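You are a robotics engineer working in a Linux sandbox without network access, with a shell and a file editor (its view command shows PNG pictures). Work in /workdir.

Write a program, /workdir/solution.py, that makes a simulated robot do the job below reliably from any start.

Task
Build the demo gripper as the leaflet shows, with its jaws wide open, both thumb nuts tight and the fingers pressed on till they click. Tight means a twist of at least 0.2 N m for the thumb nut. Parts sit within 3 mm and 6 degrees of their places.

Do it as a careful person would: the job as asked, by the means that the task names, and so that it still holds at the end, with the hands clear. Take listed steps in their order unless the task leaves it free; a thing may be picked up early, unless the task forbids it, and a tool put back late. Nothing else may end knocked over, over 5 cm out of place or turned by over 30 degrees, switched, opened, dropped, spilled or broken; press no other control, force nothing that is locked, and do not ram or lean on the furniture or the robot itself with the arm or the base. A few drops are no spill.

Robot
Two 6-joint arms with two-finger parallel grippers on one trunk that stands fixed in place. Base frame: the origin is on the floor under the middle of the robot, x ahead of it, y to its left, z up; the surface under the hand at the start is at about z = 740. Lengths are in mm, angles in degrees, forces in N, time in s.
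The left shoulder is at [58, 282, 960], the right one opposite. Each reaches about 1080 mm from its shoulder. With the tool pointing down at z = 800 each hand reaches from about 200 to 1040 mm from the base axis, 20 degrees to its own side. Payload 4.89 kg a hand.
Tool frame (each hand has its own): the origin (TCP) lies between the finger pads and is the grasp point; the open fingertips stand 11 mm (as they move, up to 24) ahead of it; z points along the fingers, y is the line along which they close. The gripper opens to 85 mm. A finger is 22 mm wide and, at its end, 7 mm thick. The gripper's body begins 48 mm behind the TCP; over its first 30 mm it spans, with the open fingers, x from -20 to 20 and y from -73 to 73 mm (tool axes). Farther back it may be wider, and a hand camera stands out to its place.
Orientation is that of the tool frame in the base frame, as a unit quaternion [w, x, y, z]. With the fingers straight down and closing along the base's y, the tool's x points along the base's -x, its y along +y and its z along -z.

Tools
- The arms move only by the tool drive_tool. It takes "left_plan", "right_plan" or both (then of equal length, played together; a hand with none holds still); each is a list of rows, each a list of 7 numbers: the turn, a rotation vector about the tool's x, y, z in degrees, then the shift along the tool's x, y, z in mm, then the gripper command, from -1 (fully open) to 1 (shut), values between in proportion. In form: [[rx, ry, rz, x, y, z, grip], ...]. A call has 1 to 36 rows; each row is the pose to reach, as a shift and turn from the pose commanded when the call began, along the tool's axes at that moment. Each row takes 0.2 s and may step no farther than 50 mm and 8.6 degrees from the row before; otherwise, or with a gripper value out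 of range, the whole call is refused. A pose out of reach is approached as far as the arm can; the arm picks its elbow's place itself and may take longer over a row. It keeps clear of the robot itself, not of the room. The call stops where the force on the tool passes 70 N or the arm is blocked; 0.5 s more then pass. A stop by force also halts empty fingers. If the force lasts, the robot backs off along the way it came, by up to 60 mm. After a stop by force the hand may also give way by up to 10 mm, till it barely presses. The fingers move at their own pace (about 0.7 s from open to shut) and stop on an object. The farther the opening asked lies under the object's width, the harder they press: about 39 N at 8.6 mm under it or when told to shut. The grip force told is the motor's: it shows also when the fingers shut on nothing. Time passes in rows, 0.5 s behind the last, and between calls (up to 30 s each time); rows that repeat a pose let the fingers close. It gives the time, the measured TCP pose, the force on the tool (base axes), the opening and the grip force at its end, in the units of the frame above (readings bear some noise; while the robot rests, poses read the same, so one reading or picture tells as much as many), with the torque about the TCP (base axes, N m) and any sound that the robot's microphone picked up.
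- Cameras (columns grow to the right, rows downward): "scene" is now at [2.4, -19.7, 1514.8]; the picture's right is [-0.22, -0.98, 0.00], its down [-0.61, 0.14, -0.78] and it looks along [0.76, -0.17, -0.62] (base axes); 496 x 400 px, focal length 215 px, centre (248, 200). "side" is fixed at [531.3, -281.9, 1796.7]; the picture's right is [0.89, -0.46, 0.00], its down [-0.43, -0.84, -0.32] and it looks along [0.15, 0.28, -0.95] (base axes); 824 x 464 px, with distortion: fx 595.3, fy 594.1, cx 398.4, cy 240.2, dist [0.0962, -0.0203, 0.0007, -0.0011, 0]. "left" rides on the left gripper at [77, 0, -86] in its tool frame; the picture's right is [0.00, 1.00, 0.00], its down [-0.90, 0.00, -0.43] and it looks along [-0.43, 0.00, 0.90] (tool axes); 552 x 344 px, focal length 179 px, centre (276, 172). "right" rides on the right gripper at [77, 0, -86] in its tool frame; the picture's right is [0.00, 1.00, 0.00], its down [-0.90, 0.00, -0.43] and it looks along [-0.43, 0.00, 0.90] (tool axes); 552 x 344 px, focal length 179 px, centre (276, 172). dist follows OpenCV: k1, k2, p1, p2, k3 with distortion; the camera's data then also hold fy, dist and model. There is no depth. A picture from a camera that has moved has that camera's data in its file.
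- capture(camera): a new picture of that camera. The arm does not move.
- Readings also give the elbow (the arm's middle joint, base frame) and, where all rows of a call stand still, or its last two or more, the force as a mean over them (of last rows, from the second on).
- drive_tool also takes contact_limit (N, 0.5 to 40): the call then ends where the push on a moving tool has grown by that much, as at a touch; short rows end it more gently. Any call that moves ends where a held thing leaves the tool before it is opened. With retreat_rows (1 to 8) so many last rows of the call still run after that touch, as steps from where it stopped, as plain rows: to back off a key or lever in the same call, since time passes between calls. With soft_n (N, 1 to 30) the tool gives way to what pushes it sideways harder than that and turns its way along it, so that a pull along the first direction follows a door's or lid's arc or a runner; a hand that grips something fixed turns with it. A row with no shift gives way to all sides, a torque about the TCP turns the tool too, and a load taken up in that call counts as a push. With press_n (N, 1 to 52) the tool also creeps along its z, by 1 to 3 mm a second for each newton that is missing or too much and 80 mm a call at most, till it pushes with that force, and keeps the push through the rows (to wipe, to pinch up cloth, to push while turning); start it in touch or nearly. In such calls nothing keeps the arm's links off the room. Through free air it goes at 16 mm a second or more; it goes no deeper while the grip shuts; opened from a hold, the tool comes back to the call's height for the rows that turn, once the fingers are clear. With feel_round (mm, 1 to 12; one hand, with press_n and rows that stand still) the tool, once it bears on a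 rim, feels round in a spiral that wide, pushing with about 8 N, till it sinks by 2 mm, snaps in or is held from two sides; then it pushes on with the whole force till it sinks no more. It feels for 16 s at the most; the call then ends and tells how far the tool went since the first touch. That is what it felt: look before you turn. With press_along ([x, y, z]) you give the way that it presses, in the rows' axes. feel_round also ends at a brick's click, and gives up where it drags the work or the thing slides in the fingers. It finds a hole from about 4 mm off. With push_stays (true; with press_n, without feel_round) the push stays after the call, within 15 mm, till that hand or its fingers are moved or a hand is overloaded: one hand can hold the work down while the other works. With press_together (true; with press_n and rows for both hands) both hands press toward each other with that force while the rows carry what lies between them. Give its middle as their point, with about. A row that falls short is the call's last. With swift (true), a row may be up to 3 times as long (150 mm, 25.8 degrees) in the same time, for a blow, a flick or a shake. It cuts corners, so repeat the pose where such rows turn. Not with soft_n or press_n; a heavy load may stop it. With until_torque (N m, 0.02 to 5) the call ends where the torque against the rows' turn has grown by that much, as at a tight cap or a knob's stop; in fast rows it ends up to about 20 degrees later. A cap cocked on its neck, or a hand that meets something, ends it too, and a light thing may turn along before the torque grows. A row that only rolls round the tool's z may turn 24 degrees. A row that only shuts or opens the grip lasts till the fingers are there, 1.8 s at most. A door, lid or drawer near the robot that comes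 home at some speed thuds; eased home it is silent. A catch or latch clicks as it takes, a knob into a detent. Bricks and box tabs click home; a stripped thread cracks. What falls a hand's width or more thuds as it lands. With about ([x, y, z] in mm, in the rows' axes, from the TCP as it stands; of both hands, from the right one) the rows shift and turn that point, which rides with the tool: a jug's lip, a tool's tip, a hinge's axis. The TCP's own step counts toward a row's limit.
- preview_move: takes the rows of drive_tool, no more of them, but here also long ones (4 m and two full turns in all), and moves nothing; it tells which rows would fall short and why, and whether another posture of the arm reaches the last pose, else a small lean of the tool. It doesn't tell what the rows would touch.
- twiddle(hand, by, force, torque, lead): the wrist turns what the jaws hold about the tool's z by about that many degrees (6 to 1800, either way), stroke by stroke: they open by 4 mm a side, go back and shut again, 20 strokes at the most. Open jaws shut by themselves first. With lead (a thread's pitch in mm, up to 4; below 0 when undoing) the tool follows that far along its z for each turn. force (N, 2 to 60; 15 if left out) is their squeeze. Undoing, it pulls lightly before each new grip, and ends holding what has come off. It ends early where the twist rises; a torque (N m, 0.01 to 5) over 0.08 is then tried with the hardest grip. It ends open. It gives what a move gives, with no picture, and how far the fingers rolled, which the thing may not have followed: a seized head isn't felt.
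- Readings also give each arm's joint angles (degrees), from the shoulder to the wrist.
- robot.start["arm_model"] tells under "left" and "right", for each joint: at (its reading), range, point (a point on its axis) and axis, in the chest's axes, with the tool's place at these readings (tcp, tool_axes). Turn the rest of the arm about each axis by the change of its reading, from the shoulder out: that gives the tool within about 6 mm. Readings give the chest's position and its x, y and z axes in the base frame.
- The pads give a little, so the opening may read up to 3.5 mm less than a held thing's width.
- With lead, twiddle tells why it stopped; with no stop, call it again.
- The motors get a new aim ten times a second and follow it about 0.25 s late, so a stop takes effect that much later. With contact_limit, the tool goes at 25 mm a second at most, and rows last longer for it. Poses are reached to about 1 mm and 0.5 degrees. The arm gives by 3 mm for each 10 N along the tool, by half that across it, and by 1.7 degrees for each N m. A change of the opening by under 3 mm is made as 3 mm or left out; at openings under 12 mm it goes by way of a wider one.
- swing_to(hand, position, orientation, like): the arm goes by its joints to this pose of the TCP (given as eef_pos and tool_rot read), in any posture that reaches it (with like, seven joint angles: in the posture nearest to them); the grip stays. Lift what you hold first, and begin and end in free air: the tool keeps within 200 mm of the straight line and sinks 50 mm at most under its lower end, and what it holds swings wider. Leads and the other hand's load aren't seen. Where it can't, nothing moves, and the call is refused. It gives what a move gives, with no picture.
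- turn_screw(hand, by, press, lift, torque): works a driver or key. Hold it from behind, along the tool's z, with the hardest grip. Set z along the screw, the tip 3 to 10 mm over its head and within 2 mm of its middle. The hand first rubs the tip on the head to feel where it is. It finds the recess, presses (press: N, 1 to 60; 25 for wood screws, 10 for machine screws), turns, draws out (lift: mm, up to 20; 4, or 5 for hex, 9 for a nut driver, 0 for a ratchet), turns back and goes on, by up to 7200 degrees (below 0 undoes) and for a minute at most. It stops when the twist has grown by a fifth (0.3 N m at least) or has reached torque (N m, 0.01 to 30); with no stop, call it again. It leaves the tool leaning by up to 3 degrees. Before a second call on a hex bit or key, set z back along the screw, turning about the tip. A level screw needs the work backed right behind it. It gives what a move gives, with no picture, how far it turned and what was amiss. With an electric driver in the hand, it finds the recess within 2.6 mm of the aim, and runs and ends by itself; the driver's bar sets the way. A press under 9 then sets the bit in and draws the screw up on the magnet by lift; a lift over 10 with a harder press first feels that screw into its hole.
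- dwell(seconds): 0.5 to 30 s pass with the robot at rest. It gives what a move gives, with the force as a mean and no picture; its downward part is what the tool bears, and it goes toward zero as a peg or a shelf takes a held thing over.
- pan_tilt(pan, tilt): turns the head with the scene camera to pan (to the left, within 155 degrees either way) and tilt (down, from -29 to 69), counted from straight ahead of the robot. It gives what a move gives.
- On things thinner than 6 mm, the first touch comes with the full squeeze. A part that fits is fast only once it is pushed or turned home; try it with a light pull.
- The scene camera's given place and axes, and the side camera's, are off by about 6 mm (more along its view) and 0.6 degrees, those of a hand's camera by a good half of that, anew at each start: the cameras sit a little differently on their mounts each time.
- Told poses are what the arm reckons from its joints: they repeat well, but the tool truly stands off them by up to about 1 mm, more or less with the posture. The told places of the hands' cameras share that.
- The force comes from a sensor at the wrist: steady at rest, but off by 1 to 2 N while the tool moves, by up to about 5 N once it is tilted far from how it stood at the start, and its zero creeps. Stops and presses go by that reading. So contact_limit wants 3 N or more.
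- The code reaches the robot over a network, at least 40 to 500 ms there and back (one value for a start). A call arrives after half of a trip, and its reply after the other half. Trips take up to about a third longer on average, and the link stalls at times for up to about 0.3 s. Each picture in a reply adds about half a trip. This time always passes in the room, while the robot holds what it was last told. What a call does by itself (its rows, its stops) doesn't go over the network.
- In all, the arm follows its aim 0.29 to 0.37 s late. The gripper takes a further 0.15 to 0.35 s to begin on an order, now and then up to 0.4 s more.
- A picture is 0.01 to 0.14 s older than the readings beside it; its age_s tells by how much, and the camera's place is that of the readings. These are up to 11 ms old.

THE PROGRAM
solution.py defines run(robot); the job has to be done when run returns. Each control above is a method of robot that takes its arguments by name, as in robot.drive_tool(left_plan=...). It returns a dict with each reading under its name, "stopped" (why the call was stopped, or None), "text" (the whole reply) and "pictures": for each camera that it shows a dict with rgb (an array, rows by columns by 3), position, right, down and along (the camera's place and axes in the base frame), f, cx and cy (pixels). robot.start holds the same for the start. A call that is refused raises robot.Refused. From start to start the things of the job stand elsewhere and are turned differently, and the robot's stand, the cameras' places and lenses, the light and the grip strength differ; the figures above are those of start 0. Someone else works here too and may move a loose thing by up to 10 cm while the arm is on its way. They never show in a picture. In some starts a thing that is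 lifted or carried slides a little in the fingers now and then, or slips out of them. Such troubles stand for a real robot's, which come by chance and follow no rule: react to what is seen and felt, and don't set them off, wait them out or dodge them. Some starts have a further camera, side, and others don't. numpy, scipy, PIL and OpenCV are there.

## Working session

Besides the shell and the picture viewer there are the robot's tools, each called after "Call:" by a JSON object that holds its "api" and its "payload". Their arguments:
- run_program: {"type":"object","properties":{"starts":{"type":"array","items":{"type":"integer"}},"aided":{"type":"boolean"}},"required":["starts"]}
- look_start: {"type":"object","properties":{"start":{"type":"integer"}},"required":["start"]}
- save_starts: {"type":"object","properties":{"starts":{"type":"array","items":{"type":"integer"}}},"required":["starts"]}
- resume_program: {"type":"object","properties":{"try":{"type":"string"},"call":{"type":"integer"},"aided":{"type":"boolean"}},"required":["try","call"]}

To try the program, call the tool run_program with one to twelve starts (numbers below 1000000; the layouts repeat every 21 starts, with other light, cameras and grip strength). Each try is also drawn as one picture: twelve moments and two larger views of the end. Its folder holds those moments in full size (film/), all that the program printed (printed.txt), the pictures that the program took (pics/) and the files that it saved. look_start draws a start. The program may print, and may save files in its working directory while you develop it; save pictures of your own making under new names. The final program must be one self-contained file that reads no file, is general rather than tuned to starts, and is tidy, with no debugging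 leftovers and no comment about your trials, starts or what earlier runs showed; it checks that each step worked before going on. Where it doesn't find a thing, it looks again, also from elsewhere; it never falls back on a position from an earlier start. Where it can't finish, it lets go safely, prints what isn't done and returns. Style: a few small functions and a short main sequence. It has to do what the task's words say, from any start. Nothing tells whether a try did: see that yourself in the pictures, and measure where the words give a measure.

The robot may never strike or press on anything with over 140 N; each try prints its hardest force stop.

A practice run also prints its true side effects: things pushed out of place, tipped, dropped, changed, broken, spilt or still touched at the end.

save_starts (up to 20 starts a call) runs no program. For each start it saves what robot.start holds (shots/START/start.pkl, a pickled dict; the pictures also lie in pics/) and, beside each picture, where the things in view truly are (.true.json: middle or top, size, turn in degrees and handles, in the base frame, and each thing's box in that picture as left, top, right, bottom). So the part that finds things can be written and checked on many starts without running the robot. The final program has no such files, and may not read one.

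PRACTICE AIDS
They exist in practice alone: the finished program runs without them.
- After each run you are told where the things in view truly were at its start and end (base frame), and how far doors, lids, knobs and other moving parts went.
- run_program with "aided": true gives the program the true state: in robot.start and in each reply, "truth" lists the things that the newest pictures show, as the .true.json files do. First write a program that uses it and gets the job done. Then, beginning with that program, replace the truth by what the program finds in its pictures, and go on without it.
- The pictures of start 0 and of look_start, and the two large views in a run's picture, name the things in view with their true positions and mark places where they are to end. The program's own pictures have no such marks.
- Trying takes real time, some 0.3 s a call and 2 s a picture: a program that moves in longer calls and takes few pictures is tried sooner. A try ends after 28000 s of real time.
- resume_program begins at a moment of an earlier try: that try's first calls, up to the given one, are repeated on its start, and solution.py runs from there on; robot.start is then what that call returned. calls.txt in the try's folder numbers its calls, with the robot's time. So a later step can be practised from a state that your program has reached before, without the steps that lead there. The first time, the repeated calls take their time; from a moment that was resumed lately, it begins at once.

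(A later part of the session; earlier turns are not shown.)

```bash
cd /workdir; cat > lib0.py <<'E'
import numpy as np, pickle
from scipy.spatial.transform import Rotation as Rot

def unit(v):
    v=np.asarray(v,float); return v/np.linalg.norm(v)
def rz(a): return Rot.from_euler('z',a,degrees=True).as_matrix()
DOWN=np.diag([-1.,1.,-1.])
def down(yaw,pitch=0): return rz(yaw)@DOWN@Rot.from_euler('y',pitch,degrees=True).as_matrix()
CAM=np.array([77.,0,-86]); 
ALONG=unit([-0.4305,0,0.9026])
class Arm:
    def __init__(s,robot,side):
        s.r=robot; s.side=side; s.grip=-1.; s.take(robot.start)
    def take(s,o):
        s.o=o; s.p=np.array(o[s.side+'_eef_pos'],float); q=o[s.side+'_tool_rot']
        s.R=Rot.from_quat([q[1],q[2],q[3],q[0]]).as_matrix(); return o
    def rows(s,p,R,step=45,turn=8,p0=None,R0=None):
        p0=s.p if p0 is None else p0; R0=s.R if R0 is None else R0
        rv=Rot.from_matrix(R0.T@R).as_rotvec(degrees=True); d=R0.T@(np.array(p,float)-p0)
        n=max(1,int(np.ceil(max(np.linalg.norm(d)/step,np.linalg.norm(rv)/turn))))
        return [[*(rv*k/n),*(d*k/n),s.grip] for k in range(1,n+1)]
    def drive(s,rows,**kw):
        return s.take(s.r.drive_tool(**{s.side+'_plan':[[float(x) for x in r] for r in rows]},**kw))
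    def go(s,p,R=None,step=45,**kw):
        R=s.R if R is None else R
        while True:
            rows=s.rows(p,R,step)
            o=s.drive(rows[:36],**kw)
            if len(rows)<=36 or o['stopped']: return o
    def snap(s):
        o=s.r.capture(camera=s.side); s.take(o); return o['pictures'][s.side]
E
cat > ex1.py <<'E'
def run(robot):
    L=Arm(robot,'left'); Rr=Arm(robot,'right')
    shots={}
    o=Rr.go(Rr.p+[0,0,5]); print(o['text']); print({k:(v if k!='pictures' else list(v)) for k,v in o.items() if k!='text'})
    b0=np.array([1073,115,740.]); b1=np.array([980,-295,740.]); t0=np.array([1230,89,992.])
    ex=unit(b1-b0); ey=unit(t0-b0-ex*((t0-b0)@ex)); n=np.cross(ex,ey)
    yaw=np.degrees(np.arctan2(-n[1],-n[0]))
    R=down(yaw,-30)
    print(R[:,2],R@ALONG,n)
    for i,(u,v,dist) in enumerate([(210,170,260),(100,230,185),(210,230,185),(320,230,185),(100,130,185),(210,130,185),(320,130,185),(260,80,185),(100,80,185)]):
        c=b0+ex*u+ey*v+n*dist
        o=Rr.go(c-R@CAM,R); print(i,o['stopped'],Rr.p,c-R@CAM)
        shots[f'leaf{i}']=Rr.snap()
    Rr.go([650,-350,1000],down(0))
    pickle.dump(shots,open('shots.pkl','wb'))
E
cat lib0.py ex1.py > solution.py; python3 -c "
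from lib0 import *
R=down(0,-30); print(R[:,2],R@ALONG,R@CAM)
R=down(0,30); print(R[:,2],R@ALONG,R@CAM)"
```

```text
[ 0.5        0.        -0.8660254] [ 0.82411693  0.         -0.56641971] [-109.68395609    0.           35.97818473]
[-0.5        0.        -0.8660254] [-0.0784754   0.         -0.99691605] [-23.68395609   0.         112.97818473]
```

Call:
{"api": "run_program", "payload": {"starts": [0]}}

```text
start 0: the program crashed; ended at 5 s after 3 calls; force stops 0; side effects: none; picture: runs/003_start0/film.png
truly, at the start (base frame, mm): gripper body middle [687.0, -35.0, 779.0], turned -111.0 degrees; flanged bush middle [933.0, -61.0, 746.0], turned 104.0 degrees; pinion gear middle [656.0, 256.0, 745.0], turned 140.0 degrees; jaw rack middle [652.0, 122.0, 759.0], turned -132.0 degrees; jaw rack middle [829.0, -32.0, 759.0], turned -114.0 degrees; gripper cover middle [802.0, 221.0, 750.0], turned -169.0 degrees; thumb nut middle [880.0, -184.0, 747.0], turned 82.0 degrees; gripper finger middle [827.0, -120.0, 771.0], turned 160.0 degrees; thumb nut middle [756.0, -340.0, 747.0], turned 36.0 degrees; gripper finger middle [875.0, 50.0, 771.0], turned 141.0 degrees
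truly, at the end (base frame, mm): gripper body middle [687.0, -35.0, 779.0], turned -111.0 degrees; flanged bush middle [933.0, -61.0, 746.0], turned 104.0 degrees; pinion gear middle [656.0, 256.0, 745.0], turned 140.0 degrees; jaw rack middle [652.0, 122.0, 759.0], turned -132.0 degrees; jaw rack middle [829.0, -32.0, 759.0], turned -114.0 degrees; gripper cover middle [802.0, 221.0, 750.0], turned -169.0 degrees; thumb nut middle [880.0, -184.0, 747.0], turned 82.0 degrees; gripper finger middle [827.0, -120.0, 771.0], turned 160.0 degrees; thumb nut middle [756.0, -340.0, 747.0], turned 36.0 degrees; gripper finger middle [875.0, 50.0, 771.0], turned 141.0 degrees; leaflet middle [1113.0, -105.0, 873.0], turned -103.0 degrees
ot: [0.0, -0.001, 1.0, -0.001]
left_contact_force: [0.0, -0.2, -0.1]
left_torque: [0.03, 0.0, 0.0]
left_grip_width: 85.0
left_grasp_force: 0.1
left_joint angles: [0.9, 11.2, 0.0, 91.9, 103.2, 89.9, 0.9]
left_elbow: [141.9, 412.1, 1376.9]
right_eef_pos: [604.2, -389.2, 1034.6]
right_tool_rot: [-0.001, 0.0, 1.0, -0.001]
right_contact_force: [0.8, 0.5, -0.7]
right_torque: [-0.07, 0.12, 0.0]
right_grip_width: 85.0
right_grasp_force: 0.1
right_joint angles: [-10.9, 6.9, 0.0, 98.7, 105.5, 90.1, -10.9]
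right_elbow: [111.0, -423.0, 1382.1]
right joints allow a turn about the tool's z of: [180.0, -160.0]
chest position: [0.1, 0.0, 960.0]
chest axes: [[1.0, 0.0, 0.0], [0.0, 1.0, 0.0], [0.0, 0.0, 1.0]]
head pan, tilt: [-12.6, 38.6]
{'stopped': None, 'time': 1.6, 'left_eef_pos': [622.3, 277.1, 1046.0], 'left_tool_rot': [0.0, -0.001, 1.0, -0.001], 'left_contact_force': [0.0, -0.2, -0.1], 'left_torque': [0.03, 0.0, 0.0], 'left_grip_width': 85.0, 'left_grasp_force': 0.1, 'left_joint angles': [0.9, 11.2, 0.0, 91.9, 103.2, 89.9, 0.9], 'left_elbow': [141.9, 412.1, 1376.9], 'right_eef_pos': [604.2, -389.2, 1034.6], 'right_tool_rot': [-0.001, 0.0, 1.0, -0.001], 'right_contact_force': [0.8, 0.5, -0.7], 'right_torque': [-0.07, 0.12, 0.0], 'right_grip_width': 85.0, 'right_grasp_force': 0.1, 'right_joint angles': [-10.9, 6.9, 0.0, 98.7, 105.5, 90.1, -10.9], 'right_elbow': [111.0, -423.0, 1382.1], "right joints allow a turn about the tool's z of": [180.0, -160.0], 'chest position': [0.1, 0.0, 960.0], 'chest axes': [[1.0, 0.0, 0.0], [0.0, 1.0, 0.0], [0.0, 0.0, 1.0]], 'head pan, tilt': [-12.6, 38.6], 'pictures': []}
[ 0.48761312 -0.11060493 -0.8660254 ] [ 0.80370044 -0.18230278 -0.56641971] [-0.82498005  0.18712962  0.53328269]
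0 None [996.8 -92.1 987.2] [1007.42990505  -85.46143429  986.48462104]
Traceback (most recent call last):
  File "solution.py", line 44, in run
    shots[f'leaf{i}']=Rr.snap()
                      ~~~~~~~^^
  File "solution.py", line 31, in snap
    o=s.r.capture(camera=s.side); s.take(o); return o['pictures'][s.side]
                                  ~~~~~~^^^
  File "solution.py", line 15, in take
    s.o=o; s.p=np.array(o[s.side+'_eef_pos'],float); q=o[s.side+'_tool_rot']
                        ~^^^^^^^^^^^^^^^^^^^
KeyError: 'right_eef_pos'
```

```bash
cd /workdir; ls -R runs | head -40; cat runs/003_start0/calls.txt | cut -c1-400; head -5 runs/003_start0/printed.txt
python3 - <<'E'
s=open('lib0.py').read()
s=s.replace("s.take(o); return o['pictures'][s.side]","return o['pictures'][s.side]")
open('lib0.py','w').write(s)
s=open('ex1.py').read()
s=s.replace("        shots[f'leaf{i}']","        print(o['text'] if i==0 else ''); o=Rr.take(robot.dwell(seconds=0.5)); print('   ',Rr.p)\n        shots[f'leaf{i}']")
open('ex1.py','w').write(s)
E
cat lib0.py ex1.py > solution.py
```

```text
runs:
003_start0

runs/003_start0:
calls.txt
film
film.png
pics
printed.txt
solution.py

runs/003_start0/film:
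00_0s.png
01_0s.png
02_0s.png
03_5s.png
04_5s.png
05_5s.png
06_5s.png
07_5s.png
08_5s.png
09_5s.png
10_5s.png
11_5s.png

runs/003_start0/pics:
000_left.json
000_left.png
000_right.json
000_right.png
000_scene.json
000_scene.png
000_side.json
000_side.png
003_right.json
003_right.png
1 1.6 s drive_tool
2 5.0 s drive_tool
3 5.1 s capture
time: 1.6
left_eef_pos: [622.3, 277.1, 1046.0]
left_tool_rot: [0.0, -0.001, 1.0, -0.001]
left_contact_force: [0.0, -0.2, -0.1]
left_torque: [0.03, 0.0, 0.0]
```

Call:
{"api": "run_program", "payload": {"starts": [0]}}

```text
start 0: the program ran to its end; ended at 28 s after 29 calls; force stops 0; side effects: none; picture: runs/004_start0/film.png
truly, at the start (base frame, mm): gripper body middle [687.0, -35.0, 779.0], turned -111.0 degrees; flanged bush middle [933.0, -61.0, 746.0], turned 104.0 degrees; pinion gear middle [656.0, 256.0, 745.0], turned 140.0 degrees; jaw rack middle [652.0, 122.0, 759.0], turned -132.0 degrees; jaw rack middle [829.0, -32.0, 759.0], turned -114.0 degrees; gripper cover middle [802.0, 221.0, 750.0], turned -169.0 degrees; thumb nut middle [880.0, -184.0, 747.0], turned 82.0 degrees; gripper finger middle [827.0, -120.0, 771.0], turned 160.0 degrees; thumb nut middle [756.0, -340.0, 747.0], turned 36.0 degrees; gripper finger middle [875.0, 50.0, 771.0], turned 141.0 degrees
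truly, at the end (base frame, mm): gripper body middle [687.0, -35.0, 779.0], turned -111.0 degrees; flanged bush middle [933.0, -61.0, 746.0], turned 104.0 degrees; pinion gear middle [656.0, 256.0, 745.0], turned 140.0 degrees; jaw rack middle [652.0, 122.0, 759.0], turned -132.0 degrees; jaw rack middle [829.0, -32.0, 759.0], turned -114.0 degrees; gripper cover middle [802.0, 221.0, 750.0], turned -169.0 degrees; thumb nut middle [880.0, -184.0, 747.0], turned 82.0 degrees; gripper finger middle [827.0, -120.0, 771.0], turned 160.0 degrees; thumb nut middle [756.0, -340.0, 747.0], turned 36.0 degrees; gripper finger middle [875.0, 50.0, 771.0], turned 141.0 degrees
: [604.2, -389.2, 1034.5], 'right_tool_rot': [-0.001, 0.0, 1.0, -0.001], 'right_contact_force': [0.2, 0.6, -0.3], 'right_torque': [-0.08, 0.03, 0.01], 'right_grip_width': 85.0, 'right_grasp_force': 0.1, 'right_joint angles': [-10.9, 6.9, 0.0, 98.7, 105.5, 90.1, -10.9], 'right_elbow': [111.0, -423.0, 1382.1], "right joints allow a turn about the tool's z of": [180.0, -160.0], 'chest position': [0.1, 0.0, 960.0], 'chest axes': [[1.0, 0.0, 0.0], [0.0, 1.0, 0.0], [0.0, 0.0, 1.0]], 'head pan, tilt': [-12.6, 38.6], 'pictures': []}
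[ 0.48761312 -0.11060493 -0.8660254 ] [ 0.80370044 -0.18230278 -0.56641971] [-0.82498005  0.18712962  0.53328269]
0 None [997.3 -92.5 987.2] [1007.42990505  -85.46143429  986.48462104]
time: 5.0
left_eef_pos: [622.2, 277.4, 1046.1]
left_tool_rot: [0.0, -0.001, 1.0, -0.001]
left_contact_force: [-0.1, 0.1, -0.2]
left_torque: [-0.01, -0.02, -0.01]
left_grip_width: 85.0
left_grasp_force: 0.0
left_joint angles: [0.8, 11.2, 0.0, 92.0, 103.1, 89.9, 0.9]
left_elbow: [141.9, 412.1, 1376.9]
right_eef_pos: [997.3, -92.5, 987.2]
right_tool_rot: [0.254, 0.106, 0.961, -0.026]
right_contact_force: [0.9, 1.5, 0.2]
right_torque: [-0.21, 0.2, -0.09]
right_grip_width: 85.0
right_grasp_force: 0.0
right_joint angles: [14.6, 75.3, 0.0, 2.3, 104.5, 102.9, 24.1]
right_elbow: [456.1, -309.1, 1068.1]
right hand out of reach, approached as far as the arm can: row 12 (row 12: joint 3 at its end (1 is at the shoulder); short by 12.0 mm and 1.0 degrees)
right joints allow a turn about the tool's z of: [150.0, -190.0]
chest position: [0.1, 0.0, 960.0]
chest axes: [[1.0, 0.0001, 0.0], [-0.0001, 1.0, 0.0], [0.0, 0.0, 1.0]]
head pan, tilt: [-12.6, 38.6]
    [997.2 -92.5 987.4]
1 None [997.2 -92.5 987.4] [1.12484077e+03 7.00686469e-01 9.97244645e+02]

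    [997.2 -92.5 987.4]
2 None [998.1 -92.8 987.3] [1100.50768461 -106.57419892  997.24464525]

    [998.1 -92.8 987.4]
3 None [1003.1 -103.4  987.1] [1076.17460085 -213.84908431  997.24464525]

    [1003.  -103.1  987.3]
4 None [1003.6 -100.4  986. ] [1072.83364171   12.49742496  912.65093546]

    [1003.5 -100.5  985.9]
5 None [1007.3 -101.5  975.8] [1048.50055795  -94.77746043  912.65093546]

    [1007.  -101.   975.4]
6 None [1024.3 -201.9  913.8] [1024.16747419 -202.05234582  912.65093546]

    [1024.5 -201.6  913.4]
7 None [1011.6 -137.7  869.5] [1011.436502   -137.64040273  870.35408056]

    [1011.5 -138.   869.8]
8 None [1020.2  -95.4  869.5] [1046.83007838   18.3957942   870.35408056]

    [1019.8  -95.6  870.2]
```

```bash
cd /workdir; ls runs/004_start0 runs/004_start0/pics; cat > up.py <<'E'
import sys,cv2,numpy as np
# up.py out scale cols files...(file[:x0,y0,x1,y1])
out,sc,cols=sys.argv[1],float(sys.argv[2]),int(sys.argv[3])
ims=[]
for a in sys.argv[4:]:
    f,*c=a.split(':'); im=cv2.imread(f)
    if c:
        x0,y0,x1,y1=map(int,c[0].split(',')); im=im[y0:y1,x0:x1]
    im=cv2.resize(im,None,fx=sc,fy=sc,interpolation=cv2.INTER_CUBIC)
    cv2.putText(im,f.split('/')[-1][:-4],(3,14),0,0.5,(0,255,255),1)
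    ims.append(im)
h=max(i.shape[0] for i in ims); w=max(i.shape[1] for i in ims)
ims=[cv2.copyMakeBorder(i,0,h-i.shape[0],0,w-i.shape[1],0) for i in ims]
while len(ims)%cols: ims.append(np.zeros_like(ims[0]))
cv2.imwrite(out,np.vstack([np.hstack(ims[i:i+cols]) for i in range(0,len(ims),cols)]))
E
python3 up.py v/a.png 1.2 3 $(ls runs/004_start0/pics/0[0-9][1-9]_right.png runs/004_start0/pics/0[1-9]0_right.png | sort)
```

```text
runs/004_start0:
calls.txt
film
film.png
pics
printed.txt
shots.pkl
solution.py

runs/004_start0/pics:
000_left.json
000_left.png
000_right.json
000_right.png
000_scene.json
000_scene.png
000_side.json
000_side.png
005_right.json
005_right.png
008_right.json
008_right.png
012_right.json
012_right.png
015_right.json
015_right.png
018_right.json
018_right.png
022_right.json
022_right.png
025_right.json
025_right.png
029_right.json
029_right.png
032_right.json
032_right.pngls: cannot access 'runs/004_start0/pics/0[1-9]0_right.png': No such file or directory
```

View /workdir/v/a.png

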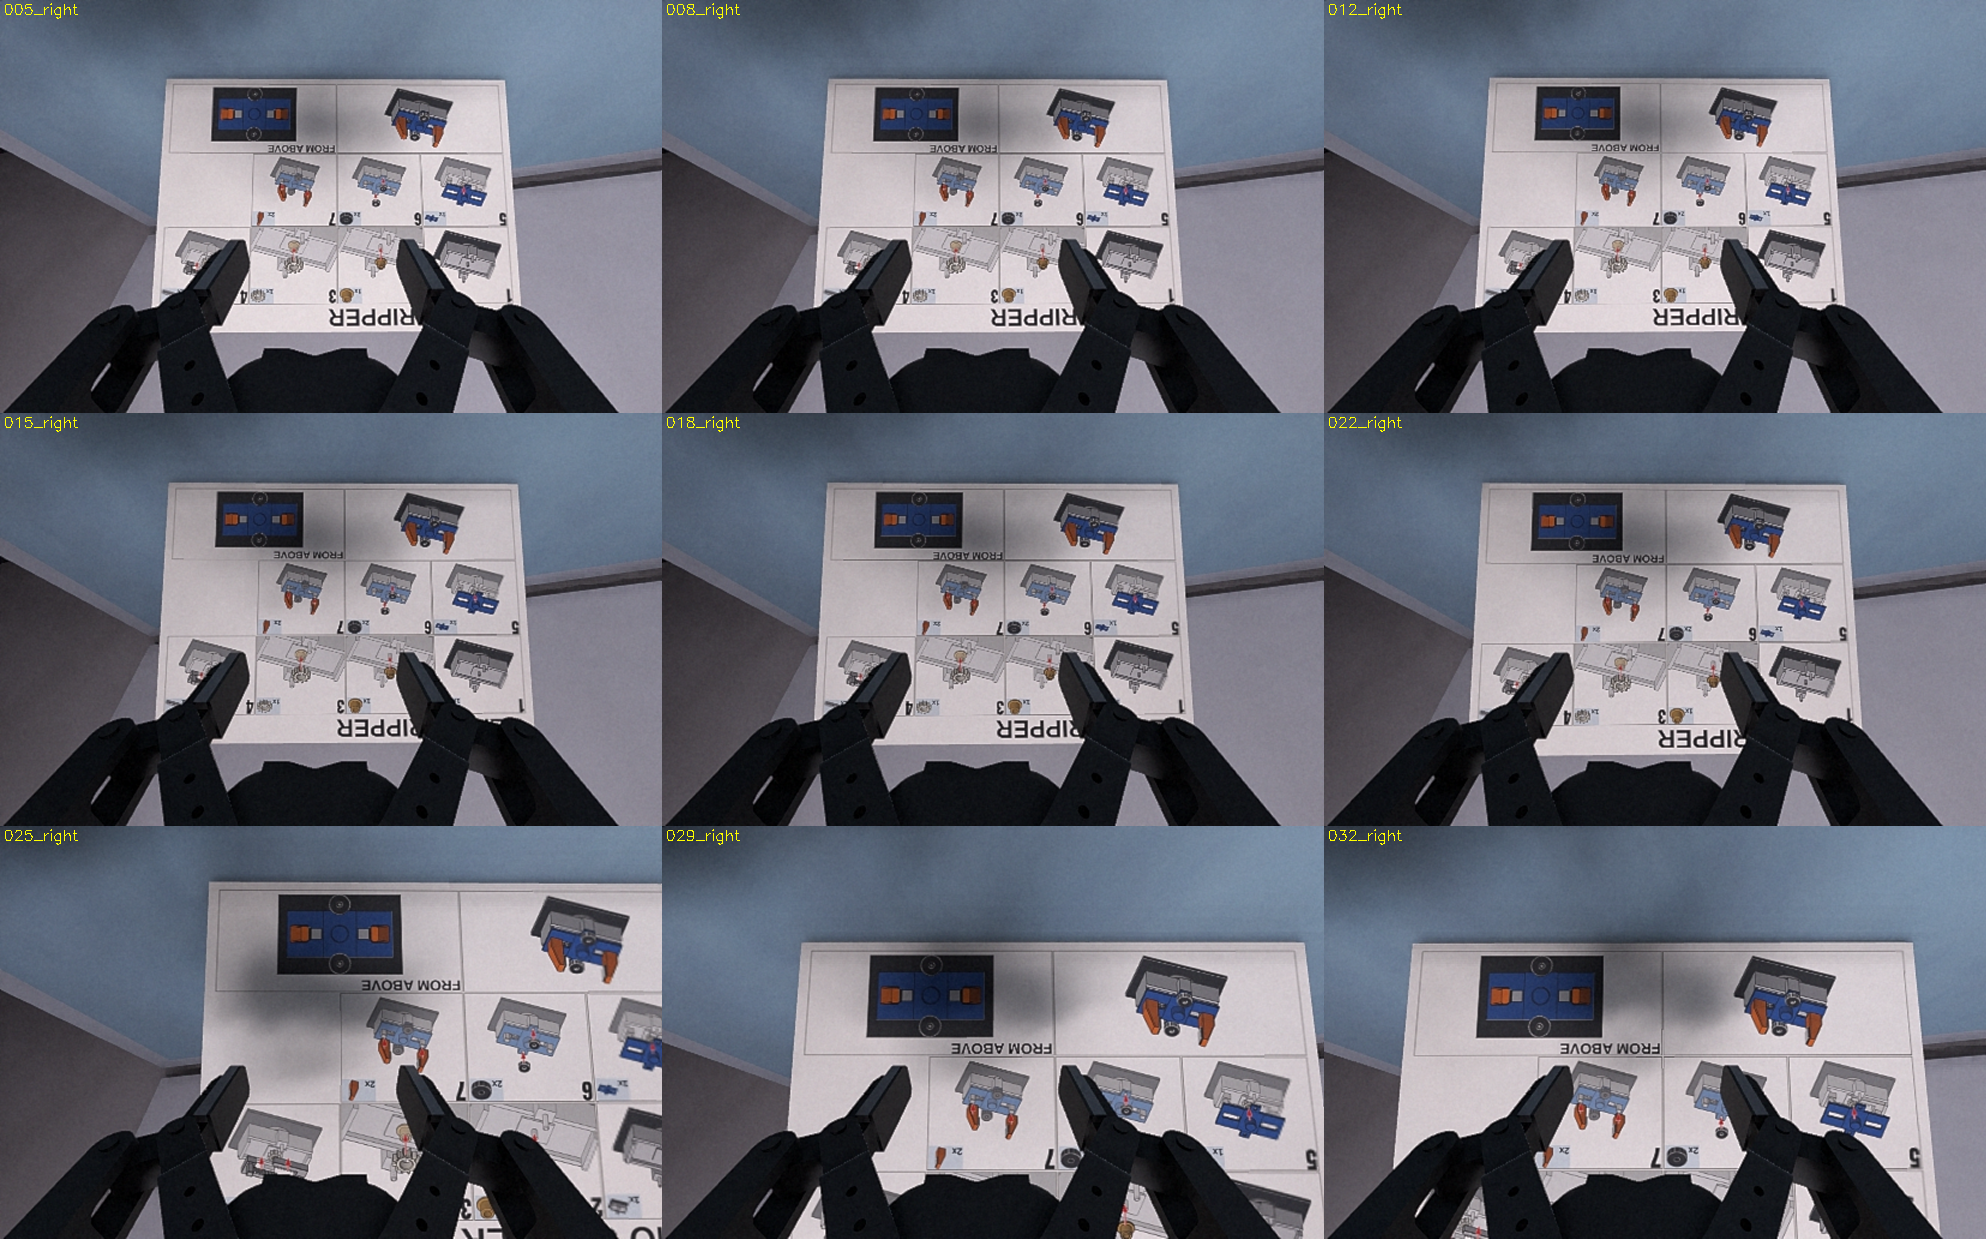

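```bash
cd /workdir; python3 - <<'E'
import cv2
im=cv2.imread('runs/004_start0/pics/032_right.png')[90:300,60:520][::-1,::-1]
cv2.imwrite('v/a.png',cv2.resize(im,None,fx=4,fy=4,interpolation=cv2.INTER_CUBIC))
E
```

```text
(no output)
```

View /workdir/v/a.png

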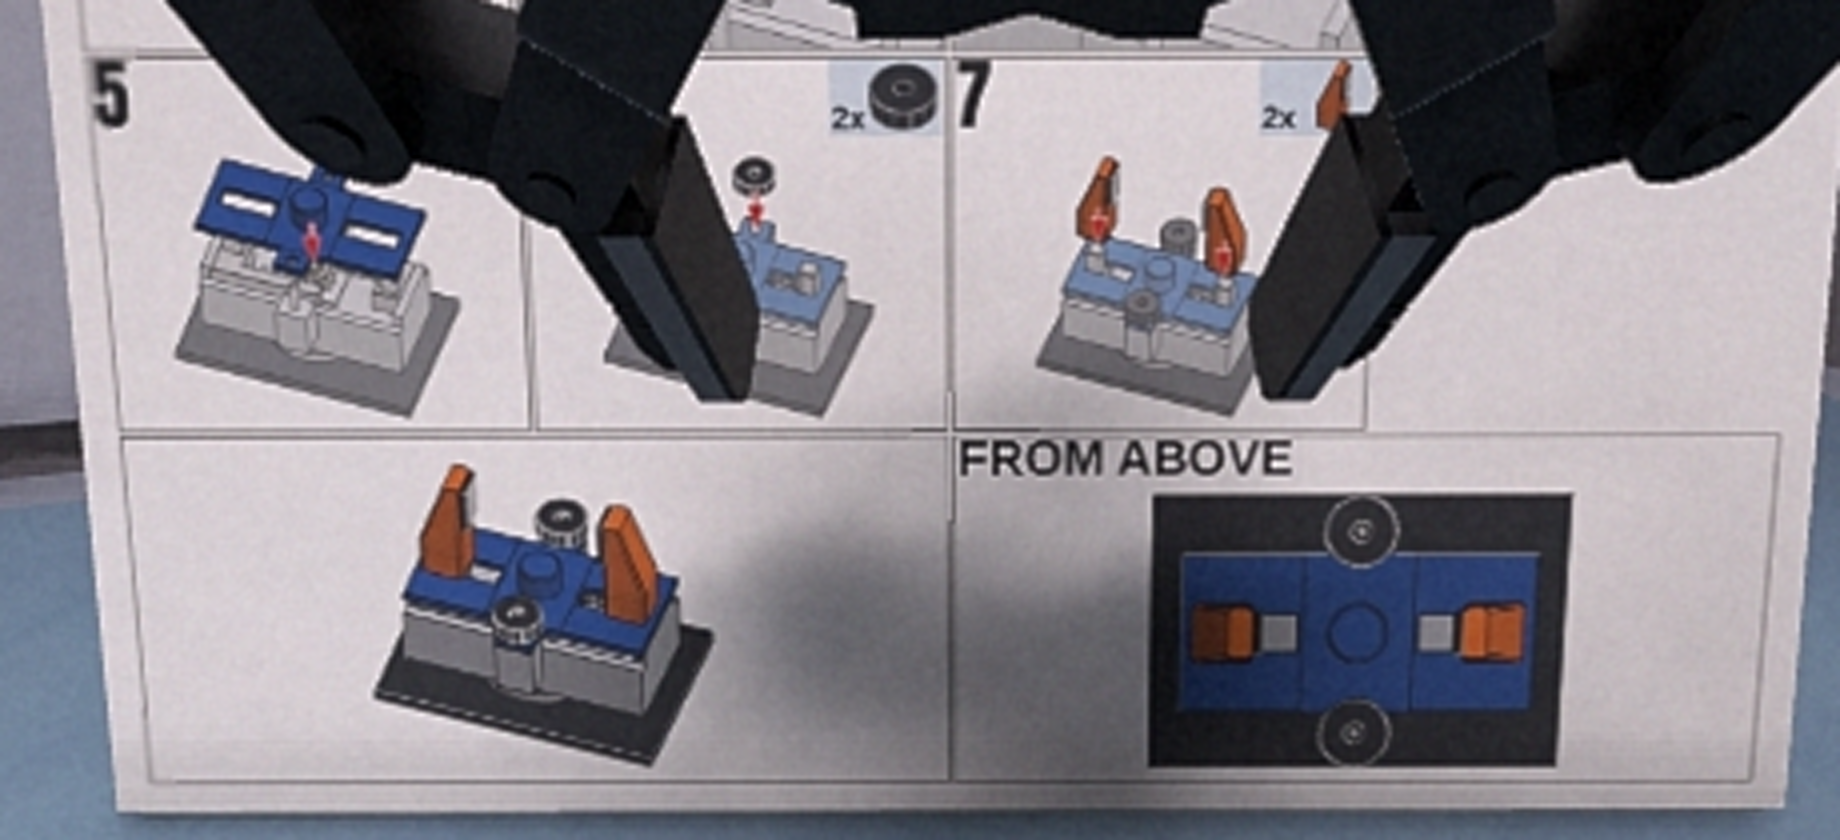

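```bash
cd /workdir; cat > ex2.py <<'E'
def run(robot):
    L=Arm(robot,'left'); Rr=Arm(robot,'right')
    shots={}
    print(robot.start['truth'])
    b0=np.array([1073,115,740.]); b1=np.array([980,-295,740.]); t0=np.array([1230,89,992.])
    ex=unit(b1-b0); ey=unit(t0-b0-ex*((t0-b0)@ex)); n=np.cross(ex,ey)
    for A,lst in ((Rr,[(360,225),(260,225),(310,60)]),(L,[(60,225),(160,225),(100,60),(100,145)])):
        for u,v in lst:
            t=b0+ex*u+ey*v
            yaw=np.degrees(np.arctan2(t[1]-(420 if A is L else -420),t[0]-60))*0.6
            R=down(yaw,-55 if v>100 else -35)
            c=t-R@ALONG*150+[0,0,10]
            o=A.go(c-R@CAM,R,contact_limit=20) if False else A.go(c-R@CAM,R); print(o['stopped'],A.p,c-R@CAM)
            shots[f'leaf{u}_{v}']=A.snap()
        A.go([650,350 if A is L else -350,1000],down(0))
    pickle.dump(shots,open('shots.pkl','wb'))
E
cat lib0.py ex2.py > solution.py
```

```text
(no output)
```

Call:
{"api": "run_program", "payload": {"starts": [0], "aided": true}}

```text
start 0: the program ran to its end; ended at 19 s after 16 calls; force stops 0; side effects: none; picture: runs/005_start0/film.png
truly, at the start (base frame, mm): gripper body middle [687.0, -35.0, 779.0], turned -111.0 degrees; flanged bush middle [933.0, -61.0, 746.0], turned 104.0 degrees; pinion gear middle [656.0, 256.0, 745.0], turned 140.0 degrees; jaw rack middle [652.0, 122.0, 759.0], turned -132.0 degrees; jaw rack middle [829.0, -32.0, 759.0], turned -114.0 degrees; gripper cover middle [802.0, 221.0, 750.0], turned -169.0 degrees; thumb nut middle [880.0, -184.0, 747.0], turned 82.0 degrees; gripper finger middle [827.0, -120.0, 771.0], turned 160.0 degrees; thumb nut middle [756.0, -340.0, 747.0], turned 36.0 degrees; gripper finger middle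 [875.0, 50.0, 771.0], turned 141.0 degrees
truly, at the end (base frame, mm): gripper body middle [687.0, -35.0, 779.0], turned -111.0 degrees; flanged bush middle [933.0, -61.0, 746.0], turned 104.0 degrees; pinion gear middle [656.0, 256.0, 745.0], turned 140.0 degrees; jaw rack middle [652.0, 122.0, 759.0], turned -132.0 degrees; jaw rack middle [829.0, -32.0, 759.0], turned -114.0 degrees; gripper cover middle [802.0, 221.0, 750.0], turned -169.0 degrees; thumb nut middle [880.0, -184.0, 747.0], turned 82.0 degrees; gripper finger middle [827.0, -120.0, 771.0], turned 160.0 degrees; thumb nut middle [756.0, -340.0, 747.0], turned 36.0 degrees; gripper finger middle [875.0, 50.0, 771.0], turned 141.0 degrees
[{'name': 'gripper body', 'centre': [687.0, -35.0, 779.0], 'size': [150.0, 100.0, 79.0], 'yaw': -111.0, 'tilt': 0, 'foot_top_z': [740.0, 819.0]}, {'name': 'flanged bush', 'centre': [933.0, -61.0, 746.0], 'size': [18.0, 18.0, 12.0], 'yaw': 104.0, 'tilt': 0, 'foot_top_z': [740.0, 752.0]}, {'name': 'pinion gear', 'centre': [656.0, 256.0, 745.0], 'size': [28.0, 28.0, 10.0], 'yaw': 140.0, 'tilt': 0, 'foot_top_z': [740.0, 750.0]}, {'name': 'jaw rack', 'centre': [652.0, 122.0, 759.0], 'size': [68.0, 32.0, 37.0], 'yaw': -132.0, 'tilt': 0, 'foot_top_z': [740.0, 777.0]}, {'name': 'jaw rack', 'centre': [829.0, -32.0, 759.0], 'size': [68.0, 32.0, 37.0], 'yaw': -114.0, 'tilt': 0, 'foot_top_z': [740.0, 777.0]}, {'name': 'gripper cover', 'centre': [802.0, 221.0, 750.0], 'size': [128.0, 90.0, 20.0], 'yaw': -169.0, 'tilt': 0, 'foot_top_z': [740.0, 760.0]}, {'name': 'thumb nut', 'centre': [880.0, -184.0, 747.0], 'size': [25.0, 25.0, 15.0], 'yaw': 82.0, 'tilt': 0, 'foot_top_z': [740.0, 755.0]}, {'name': 'gripper finger', 'centre': [827.0, -120.0, 771.0], 'size': [25.0, 22.0, 62.0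], 'yaw': 160.0, 'tilt': 0, 'foot_top_z': [740.0, 802.0]}, {'name': 'thumb nut', 'centre': [756.0, -340.0, 747.0], 'size': [25.0, 25.0, 15.0], 'yaw': 36.0, 'tilt': 0, 'foot_top_z': [740.0, 755.0]}, {'name': 'gripper finger', 'centre': [875.0, 50.0, 771.0], 'size': [25.0, 22.0, 62.0], 'yaw': 141.0, 'tilt': 0, 'foot_top_z': [740.0, 802.0]}]
None [1077.1 -264.6  979.1] [1077.18312081 -265.59428461  978.84254081]
None [1099.7 -170.1  979.4] [1099.49761342 -169.75254541  978.84254081]
None [1016.9 -197.5  848.3] [1017.64779973 -196.86517411  848.34020434]
None [1062.1   74.8  989.4] [1144.08862015   36.61831744  978.84254081]
None [1062.3   71.4  988.4] [1122.34044717  -59.28675965  978.84254081]
None [1061.4   68.9  980.1] [1064.40597961   14.51397784  848.34020434]
None [1062.    62.2  971.8] [1093.79915314    7.8067801   911.16757297]
```

```bash
cd /workdir; python3 - <<'E'
import cv2,pickle,numpy as np
d=pickle.load(open('runs/005_start0/shots.pkl','rb'))
print(list(d))
ims=[cv2.resize(d[k]['rgb'][40:270,120:432][::-1,::-1,::-1],None,fx=3,fy=3,interpolation=cv2.INTER_CUBIC) for k in ['leaf360_225','leaf260_225','leaf310_60','leaf60_225']]
cv2.imwrite('v/a.png',np.vstack([np.hstack(ims[:2]),np.hstack(ims[2:])]))
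E
```

```text
['leaf360_225', 'leaf260_225', 'leaf310_60', 'leaf60_225', 'leaf160_225', 'leaf100_60', 'leaf100_145']
```

View /workdir/v/a.png

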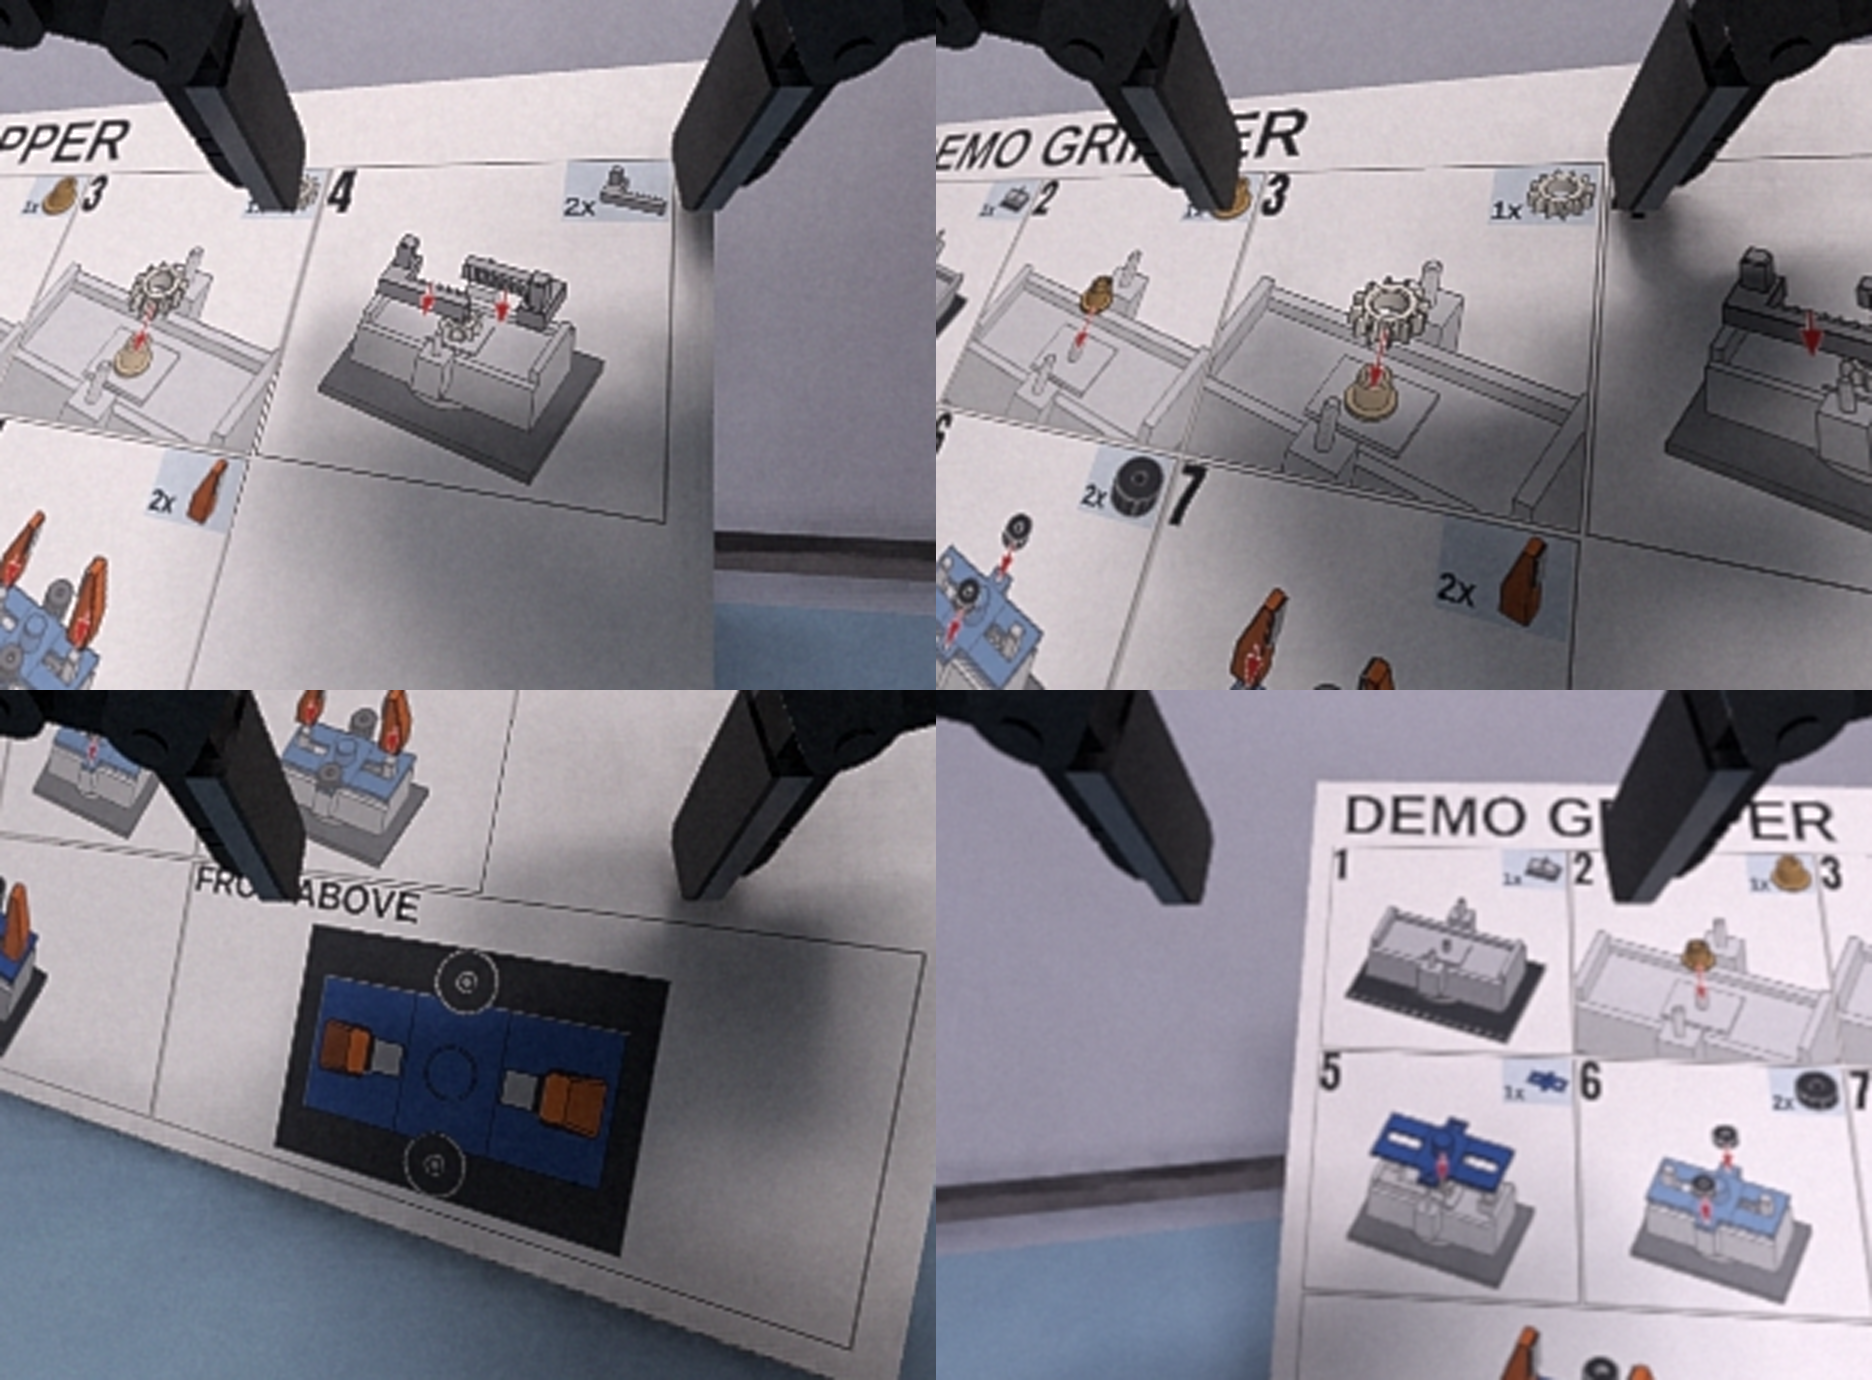

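```bash
cd /workdir; python3 - <<'E'
import pickle,numpy as np
for s in (0,1,2):
  m=pickle.load(open(f'shots/{s}/start.pkl','rb'))['arm_model']
  for side in m:
    P=np.array(m[side]['point']);A=np.array(m[side]['axis']);t=np.array(m[side]['tcp'])
    n=A[1]
    def inpl(v): return v-n*(v@n)
    print(side,np.linalg.norm(inpl(P[3]-P[1])),np.linalg.norm(inpl(P[4]-P[3])),(P[5]-P[0])@n,(t-P[0])@n,(P[6]-P[5])@A[5],(t-P[5])@A[6],inpl(P[1]-P[0]))
E
cat >> lib0.py <<'E'
def slack(side,p,R):
    sg=1 if side=='left' else -1
    a=R[:,2]; w=np.array(p,float)-242*a-[60,420*sg,960]
    az=np.arctan2(w[1],w[0])+sg*np.arcsin(min(1,134/np.hypot(w[0],w[1])))
    n=np.array([-np.sin(az),np.cos(az),0]); u=unit(np.cross(a,n))
    w=w-100*u; w-=n*(w@n)
    return 817-np.linalg.norm(w)
def view(t,yaw,pitch,dist,ang=10):
    R=down(yaw,pitch); d=np.array([-np.sin(np.radians(ang)),0,np.cos(np.radians(ang))])
    return np.array(t,float)-R@d*dist-R@CAM,R
E
python3 - <<'E'
from lib0 import *
print(slack('right',[997.3,-92.5,987.2],down(-12.8,-30)), slack('left',[622.5,276.9,1046],down(0)))
E
cat > ex3.py <<'E'
def run(robot):
    L=Arm(robot,'left'); Rr=Arm(robot,'right')
    shots={}
    def tour(A,name,t,views,zsafe):
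        for yaw,pitch,dist,ang in views:
            p,R=view(t,yaw,pitch,dist,ang)
            if slack(A.side,p,R)<5 or p[2]<zsafe: print('skip',name,yaw,pitch,p); continue
            A.go(p+[0,0,25],R); o=A.go(p,R)
            shots[f'{name}_{yaw}_{pitch}']=(A.snap(),A.p,A.R,A.side)
            if o['stopped'] or np.linalg.norm(A.p-p)>2: print(name,yaw,pitch,o['stopped'],A.p-p)
        A.go(A.p+[0,0,80],down(0))
    Rr.go([600,-450,1000],down(0))
    ys=[-135,-90,-45,0,45,90,135]
    tour(L,'body',[687,-35,800],[(y,0,135,12) for y in ys]+[(y,-35,115,10) for y in ys[::-1]],830)
    tour(L,'rack',[652,122,760],[(y,0,135,12) for y in ys]+[(y,-40,105,0) for y in ys[::-1]],790)
    tour(L,'gear',[656,256,750],[(y,0,120,12) for y in ys[::2]]+[(y,-40,85,0) for y in (45,0,-45)],765)
    tour(L,'cover',[802,221,750],[(y,0,140,12) for y in ys[::2]]+[(y,-35,115,5) for y in (90,45,0,-45,-90)],775)
    L.go([600,450,1000],down(0))
    tour(Rr,'nut',[756,-340,750],[(y,0,120,12) for y in ys[::2]]+[(y,-40,85,0) for y in (45,0,-45)],765)
    tour(Rr,'finger',[827,-120,780],[(y,0,140,20) for y in ys]+[(y,-40,110,0) for y in ys[::-1]],815)
    tour(Rr,'bush',[933,-61,746],[(y,-30,110,0) for y in (-20,20,60)],775)
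    pickle.dump(shots,open('shots.pkl','wb'))
E
cat lib0.py ex3.py > solution.py
```

```text
left 424.9761242647404 391.957382700713 -134.00061999999997 -134.50743999999997 100.05532000000002 -242.06412 [-0.0435394   0.00368825  0.        ]
right 425.029211412724 391.94959884717525 134.00971 133.53441999999998 -100.02689000000002 242.02723000000003 [0.02063361 0.00763353 0.        ]
left 424.96608306441044 392.0014663696097 -133.96734 -133.96758 100.05395999999999 -242.03734000000003 [ 0.04476047 -0.02017534  0.        ]
right 424.9718593749249 392.01240913377296 133.96898 133.80970000000002 -100.05069000000002 242.07942 [0.03325762 0.01243869 0.        ]
left 424.96613030833475 391.97885116465426 -134.03968 -134.04044 100.03012000000007 -242.13164 [-0.04447629  0.00971386  0.        ]
right 425.0606826055969 391.9887185911688 133.95431000000002 134.14212 -99.90877999999996 242.0901 [-0.03679665  0.01179675  0.        ]
0.7824064047915726 248.1727297374681
```

Call:
{"api": "run_program", "payload": {"starts": [0], "aided": true}}

```text
start 0: the program ran to its end; ended at 254 s after 210 calls; force stops 0; side effects: none; picture: runs/006_start0/film.png
truly, at the start (base frame, mm): gripper body middle [687.0, -35.0, 779.0], turned -111.0 degrees; flanged bush middle [933.0, -61.0, 746.0], turned 104.0 degrees; pinion gear middle [656.0, 256.0, 745.0], turned 140.0 degrees; jaw rack middle [652.0, 122.0, 759.0], turned -132.0 degrees; jaw rack middle [829.0, -32.0, 759.0], turned -114.0 degrees; gripper cover middle [802.0, 221.0, 750.0], turned -169.0 degrees; thumb nut middle [880.0, -184.0, 747.0], turned 82.0 degrees; gripper finger middle [827.0, -120.0, 771.0], turned 160.0 degrees; thumb nut middle [756.0, -340.0, 747.0], turned 36.0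 degrees; gripper finger middle [875.0, 50.0, 771.0], turned 141.0 degrees
truly, at the end (base frame, mm): gripper body middle [687.0, -35.0, 779.0], turned -111.0 degrees; flanged bush middle [933.0, -61.0, 746.0], turned 104.0 degrees; pinion gear middle [656.0, 256.0, 745.0], turned 140.0 degrees; jaw rack middle [652.0, 122.0, 759.0], turned -132.0 degrees; jaw rack middle [829.0, -32.0, 759.0], turned -114.0 degrees; gripper cover middle [802.0, 221.0, 750.0], turned -169.0 degrees; thumb nut middle [880.0, -184.0, 747.0], turned 82.0 degrees; gripper finger middle [827.0, -120.0, 771.0], turned 160.0 degrees; thumb nut middle [756.0, -340.0, 747.0], turned 36.0 degrees; gripper finger middle [875.0, 50.0, 771.0], turned 141.0 degrees; leaflet middle [1113.0, -105.0, 873.0], turned -103.0 degrees
skip finger -135 -40 [ 796.19947549 -150.80052451  847.87971258]
```

```bash
cd /workdir; cat > crop.py <<'E'
import cv2,pickle,numpy as np,sys
def proj(p,X):
    d=np.asarray(X,float)-p['position']; z=d@p['along']
    return np.stack([p['cx']+p['f']*(d@p['right'])/z,p['cy']+p['f']*(d@p['down'])/z],-1)
def sheet(items,out,cols,hw,hh,sc,gamma=1):
    ims=[]
    for name,p,t in items:
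        u,v=proj(p,t)
        M=np.array([[sc,0,-sc*(u-hw)],[0,sc,-sc*(v-hh)]])
        im=cv2.warpAffine(np.ascontiguousarray(p['rgb'][...,::-1]),M,(int(2*hw*sc),int(2*hh*sc)),flags=cv2.INTER_CUBIC)
        if gamma!=1: im=(255*(im/255.)**gamma).astype(np.uint8)
        im=np.ascontiguousarray(im[::-1,::-1])
        cv2.putText(im,name,(3,14),0,0.5,(0,255,255),1); ims.append(im)
    while len(ims)%cols: ims.append(np.zeros_like(ims[0]))
    cv2.imwrite(out,np.vstack([np.hstack(ims[i:i+cols]) for i in range(0,len(ims),cols)]))
T0={'body':[687,-35,790],'rack':[652,122,755],'gear':[656,256,745],'cover':[802,221,745],'nut':[756,-340,747],'finger':[827,-120,771],'bush':[933,-61,746]}
if __name__=='__main__':
    d=pickle.load(open('runs/006_start0/shots.pkl','rb'))
    def sel(n,keys=None): return [(k,v[0],T0[k.split('_')[0]]) for k,v in d.items() if k.split('_')[0] in n and (keys is None or k in keys)]
    sheet(sel(['body'],['body_0_0','body_-90_0','body_0_-35','body_-90_-35']),'v/a.png',2,135,105,3.5)
    sheet(sel(['rack'])[2:],'v/b.png',4,65,65,3.6)
E
python3 crop.py
```

```text
(no output)
```

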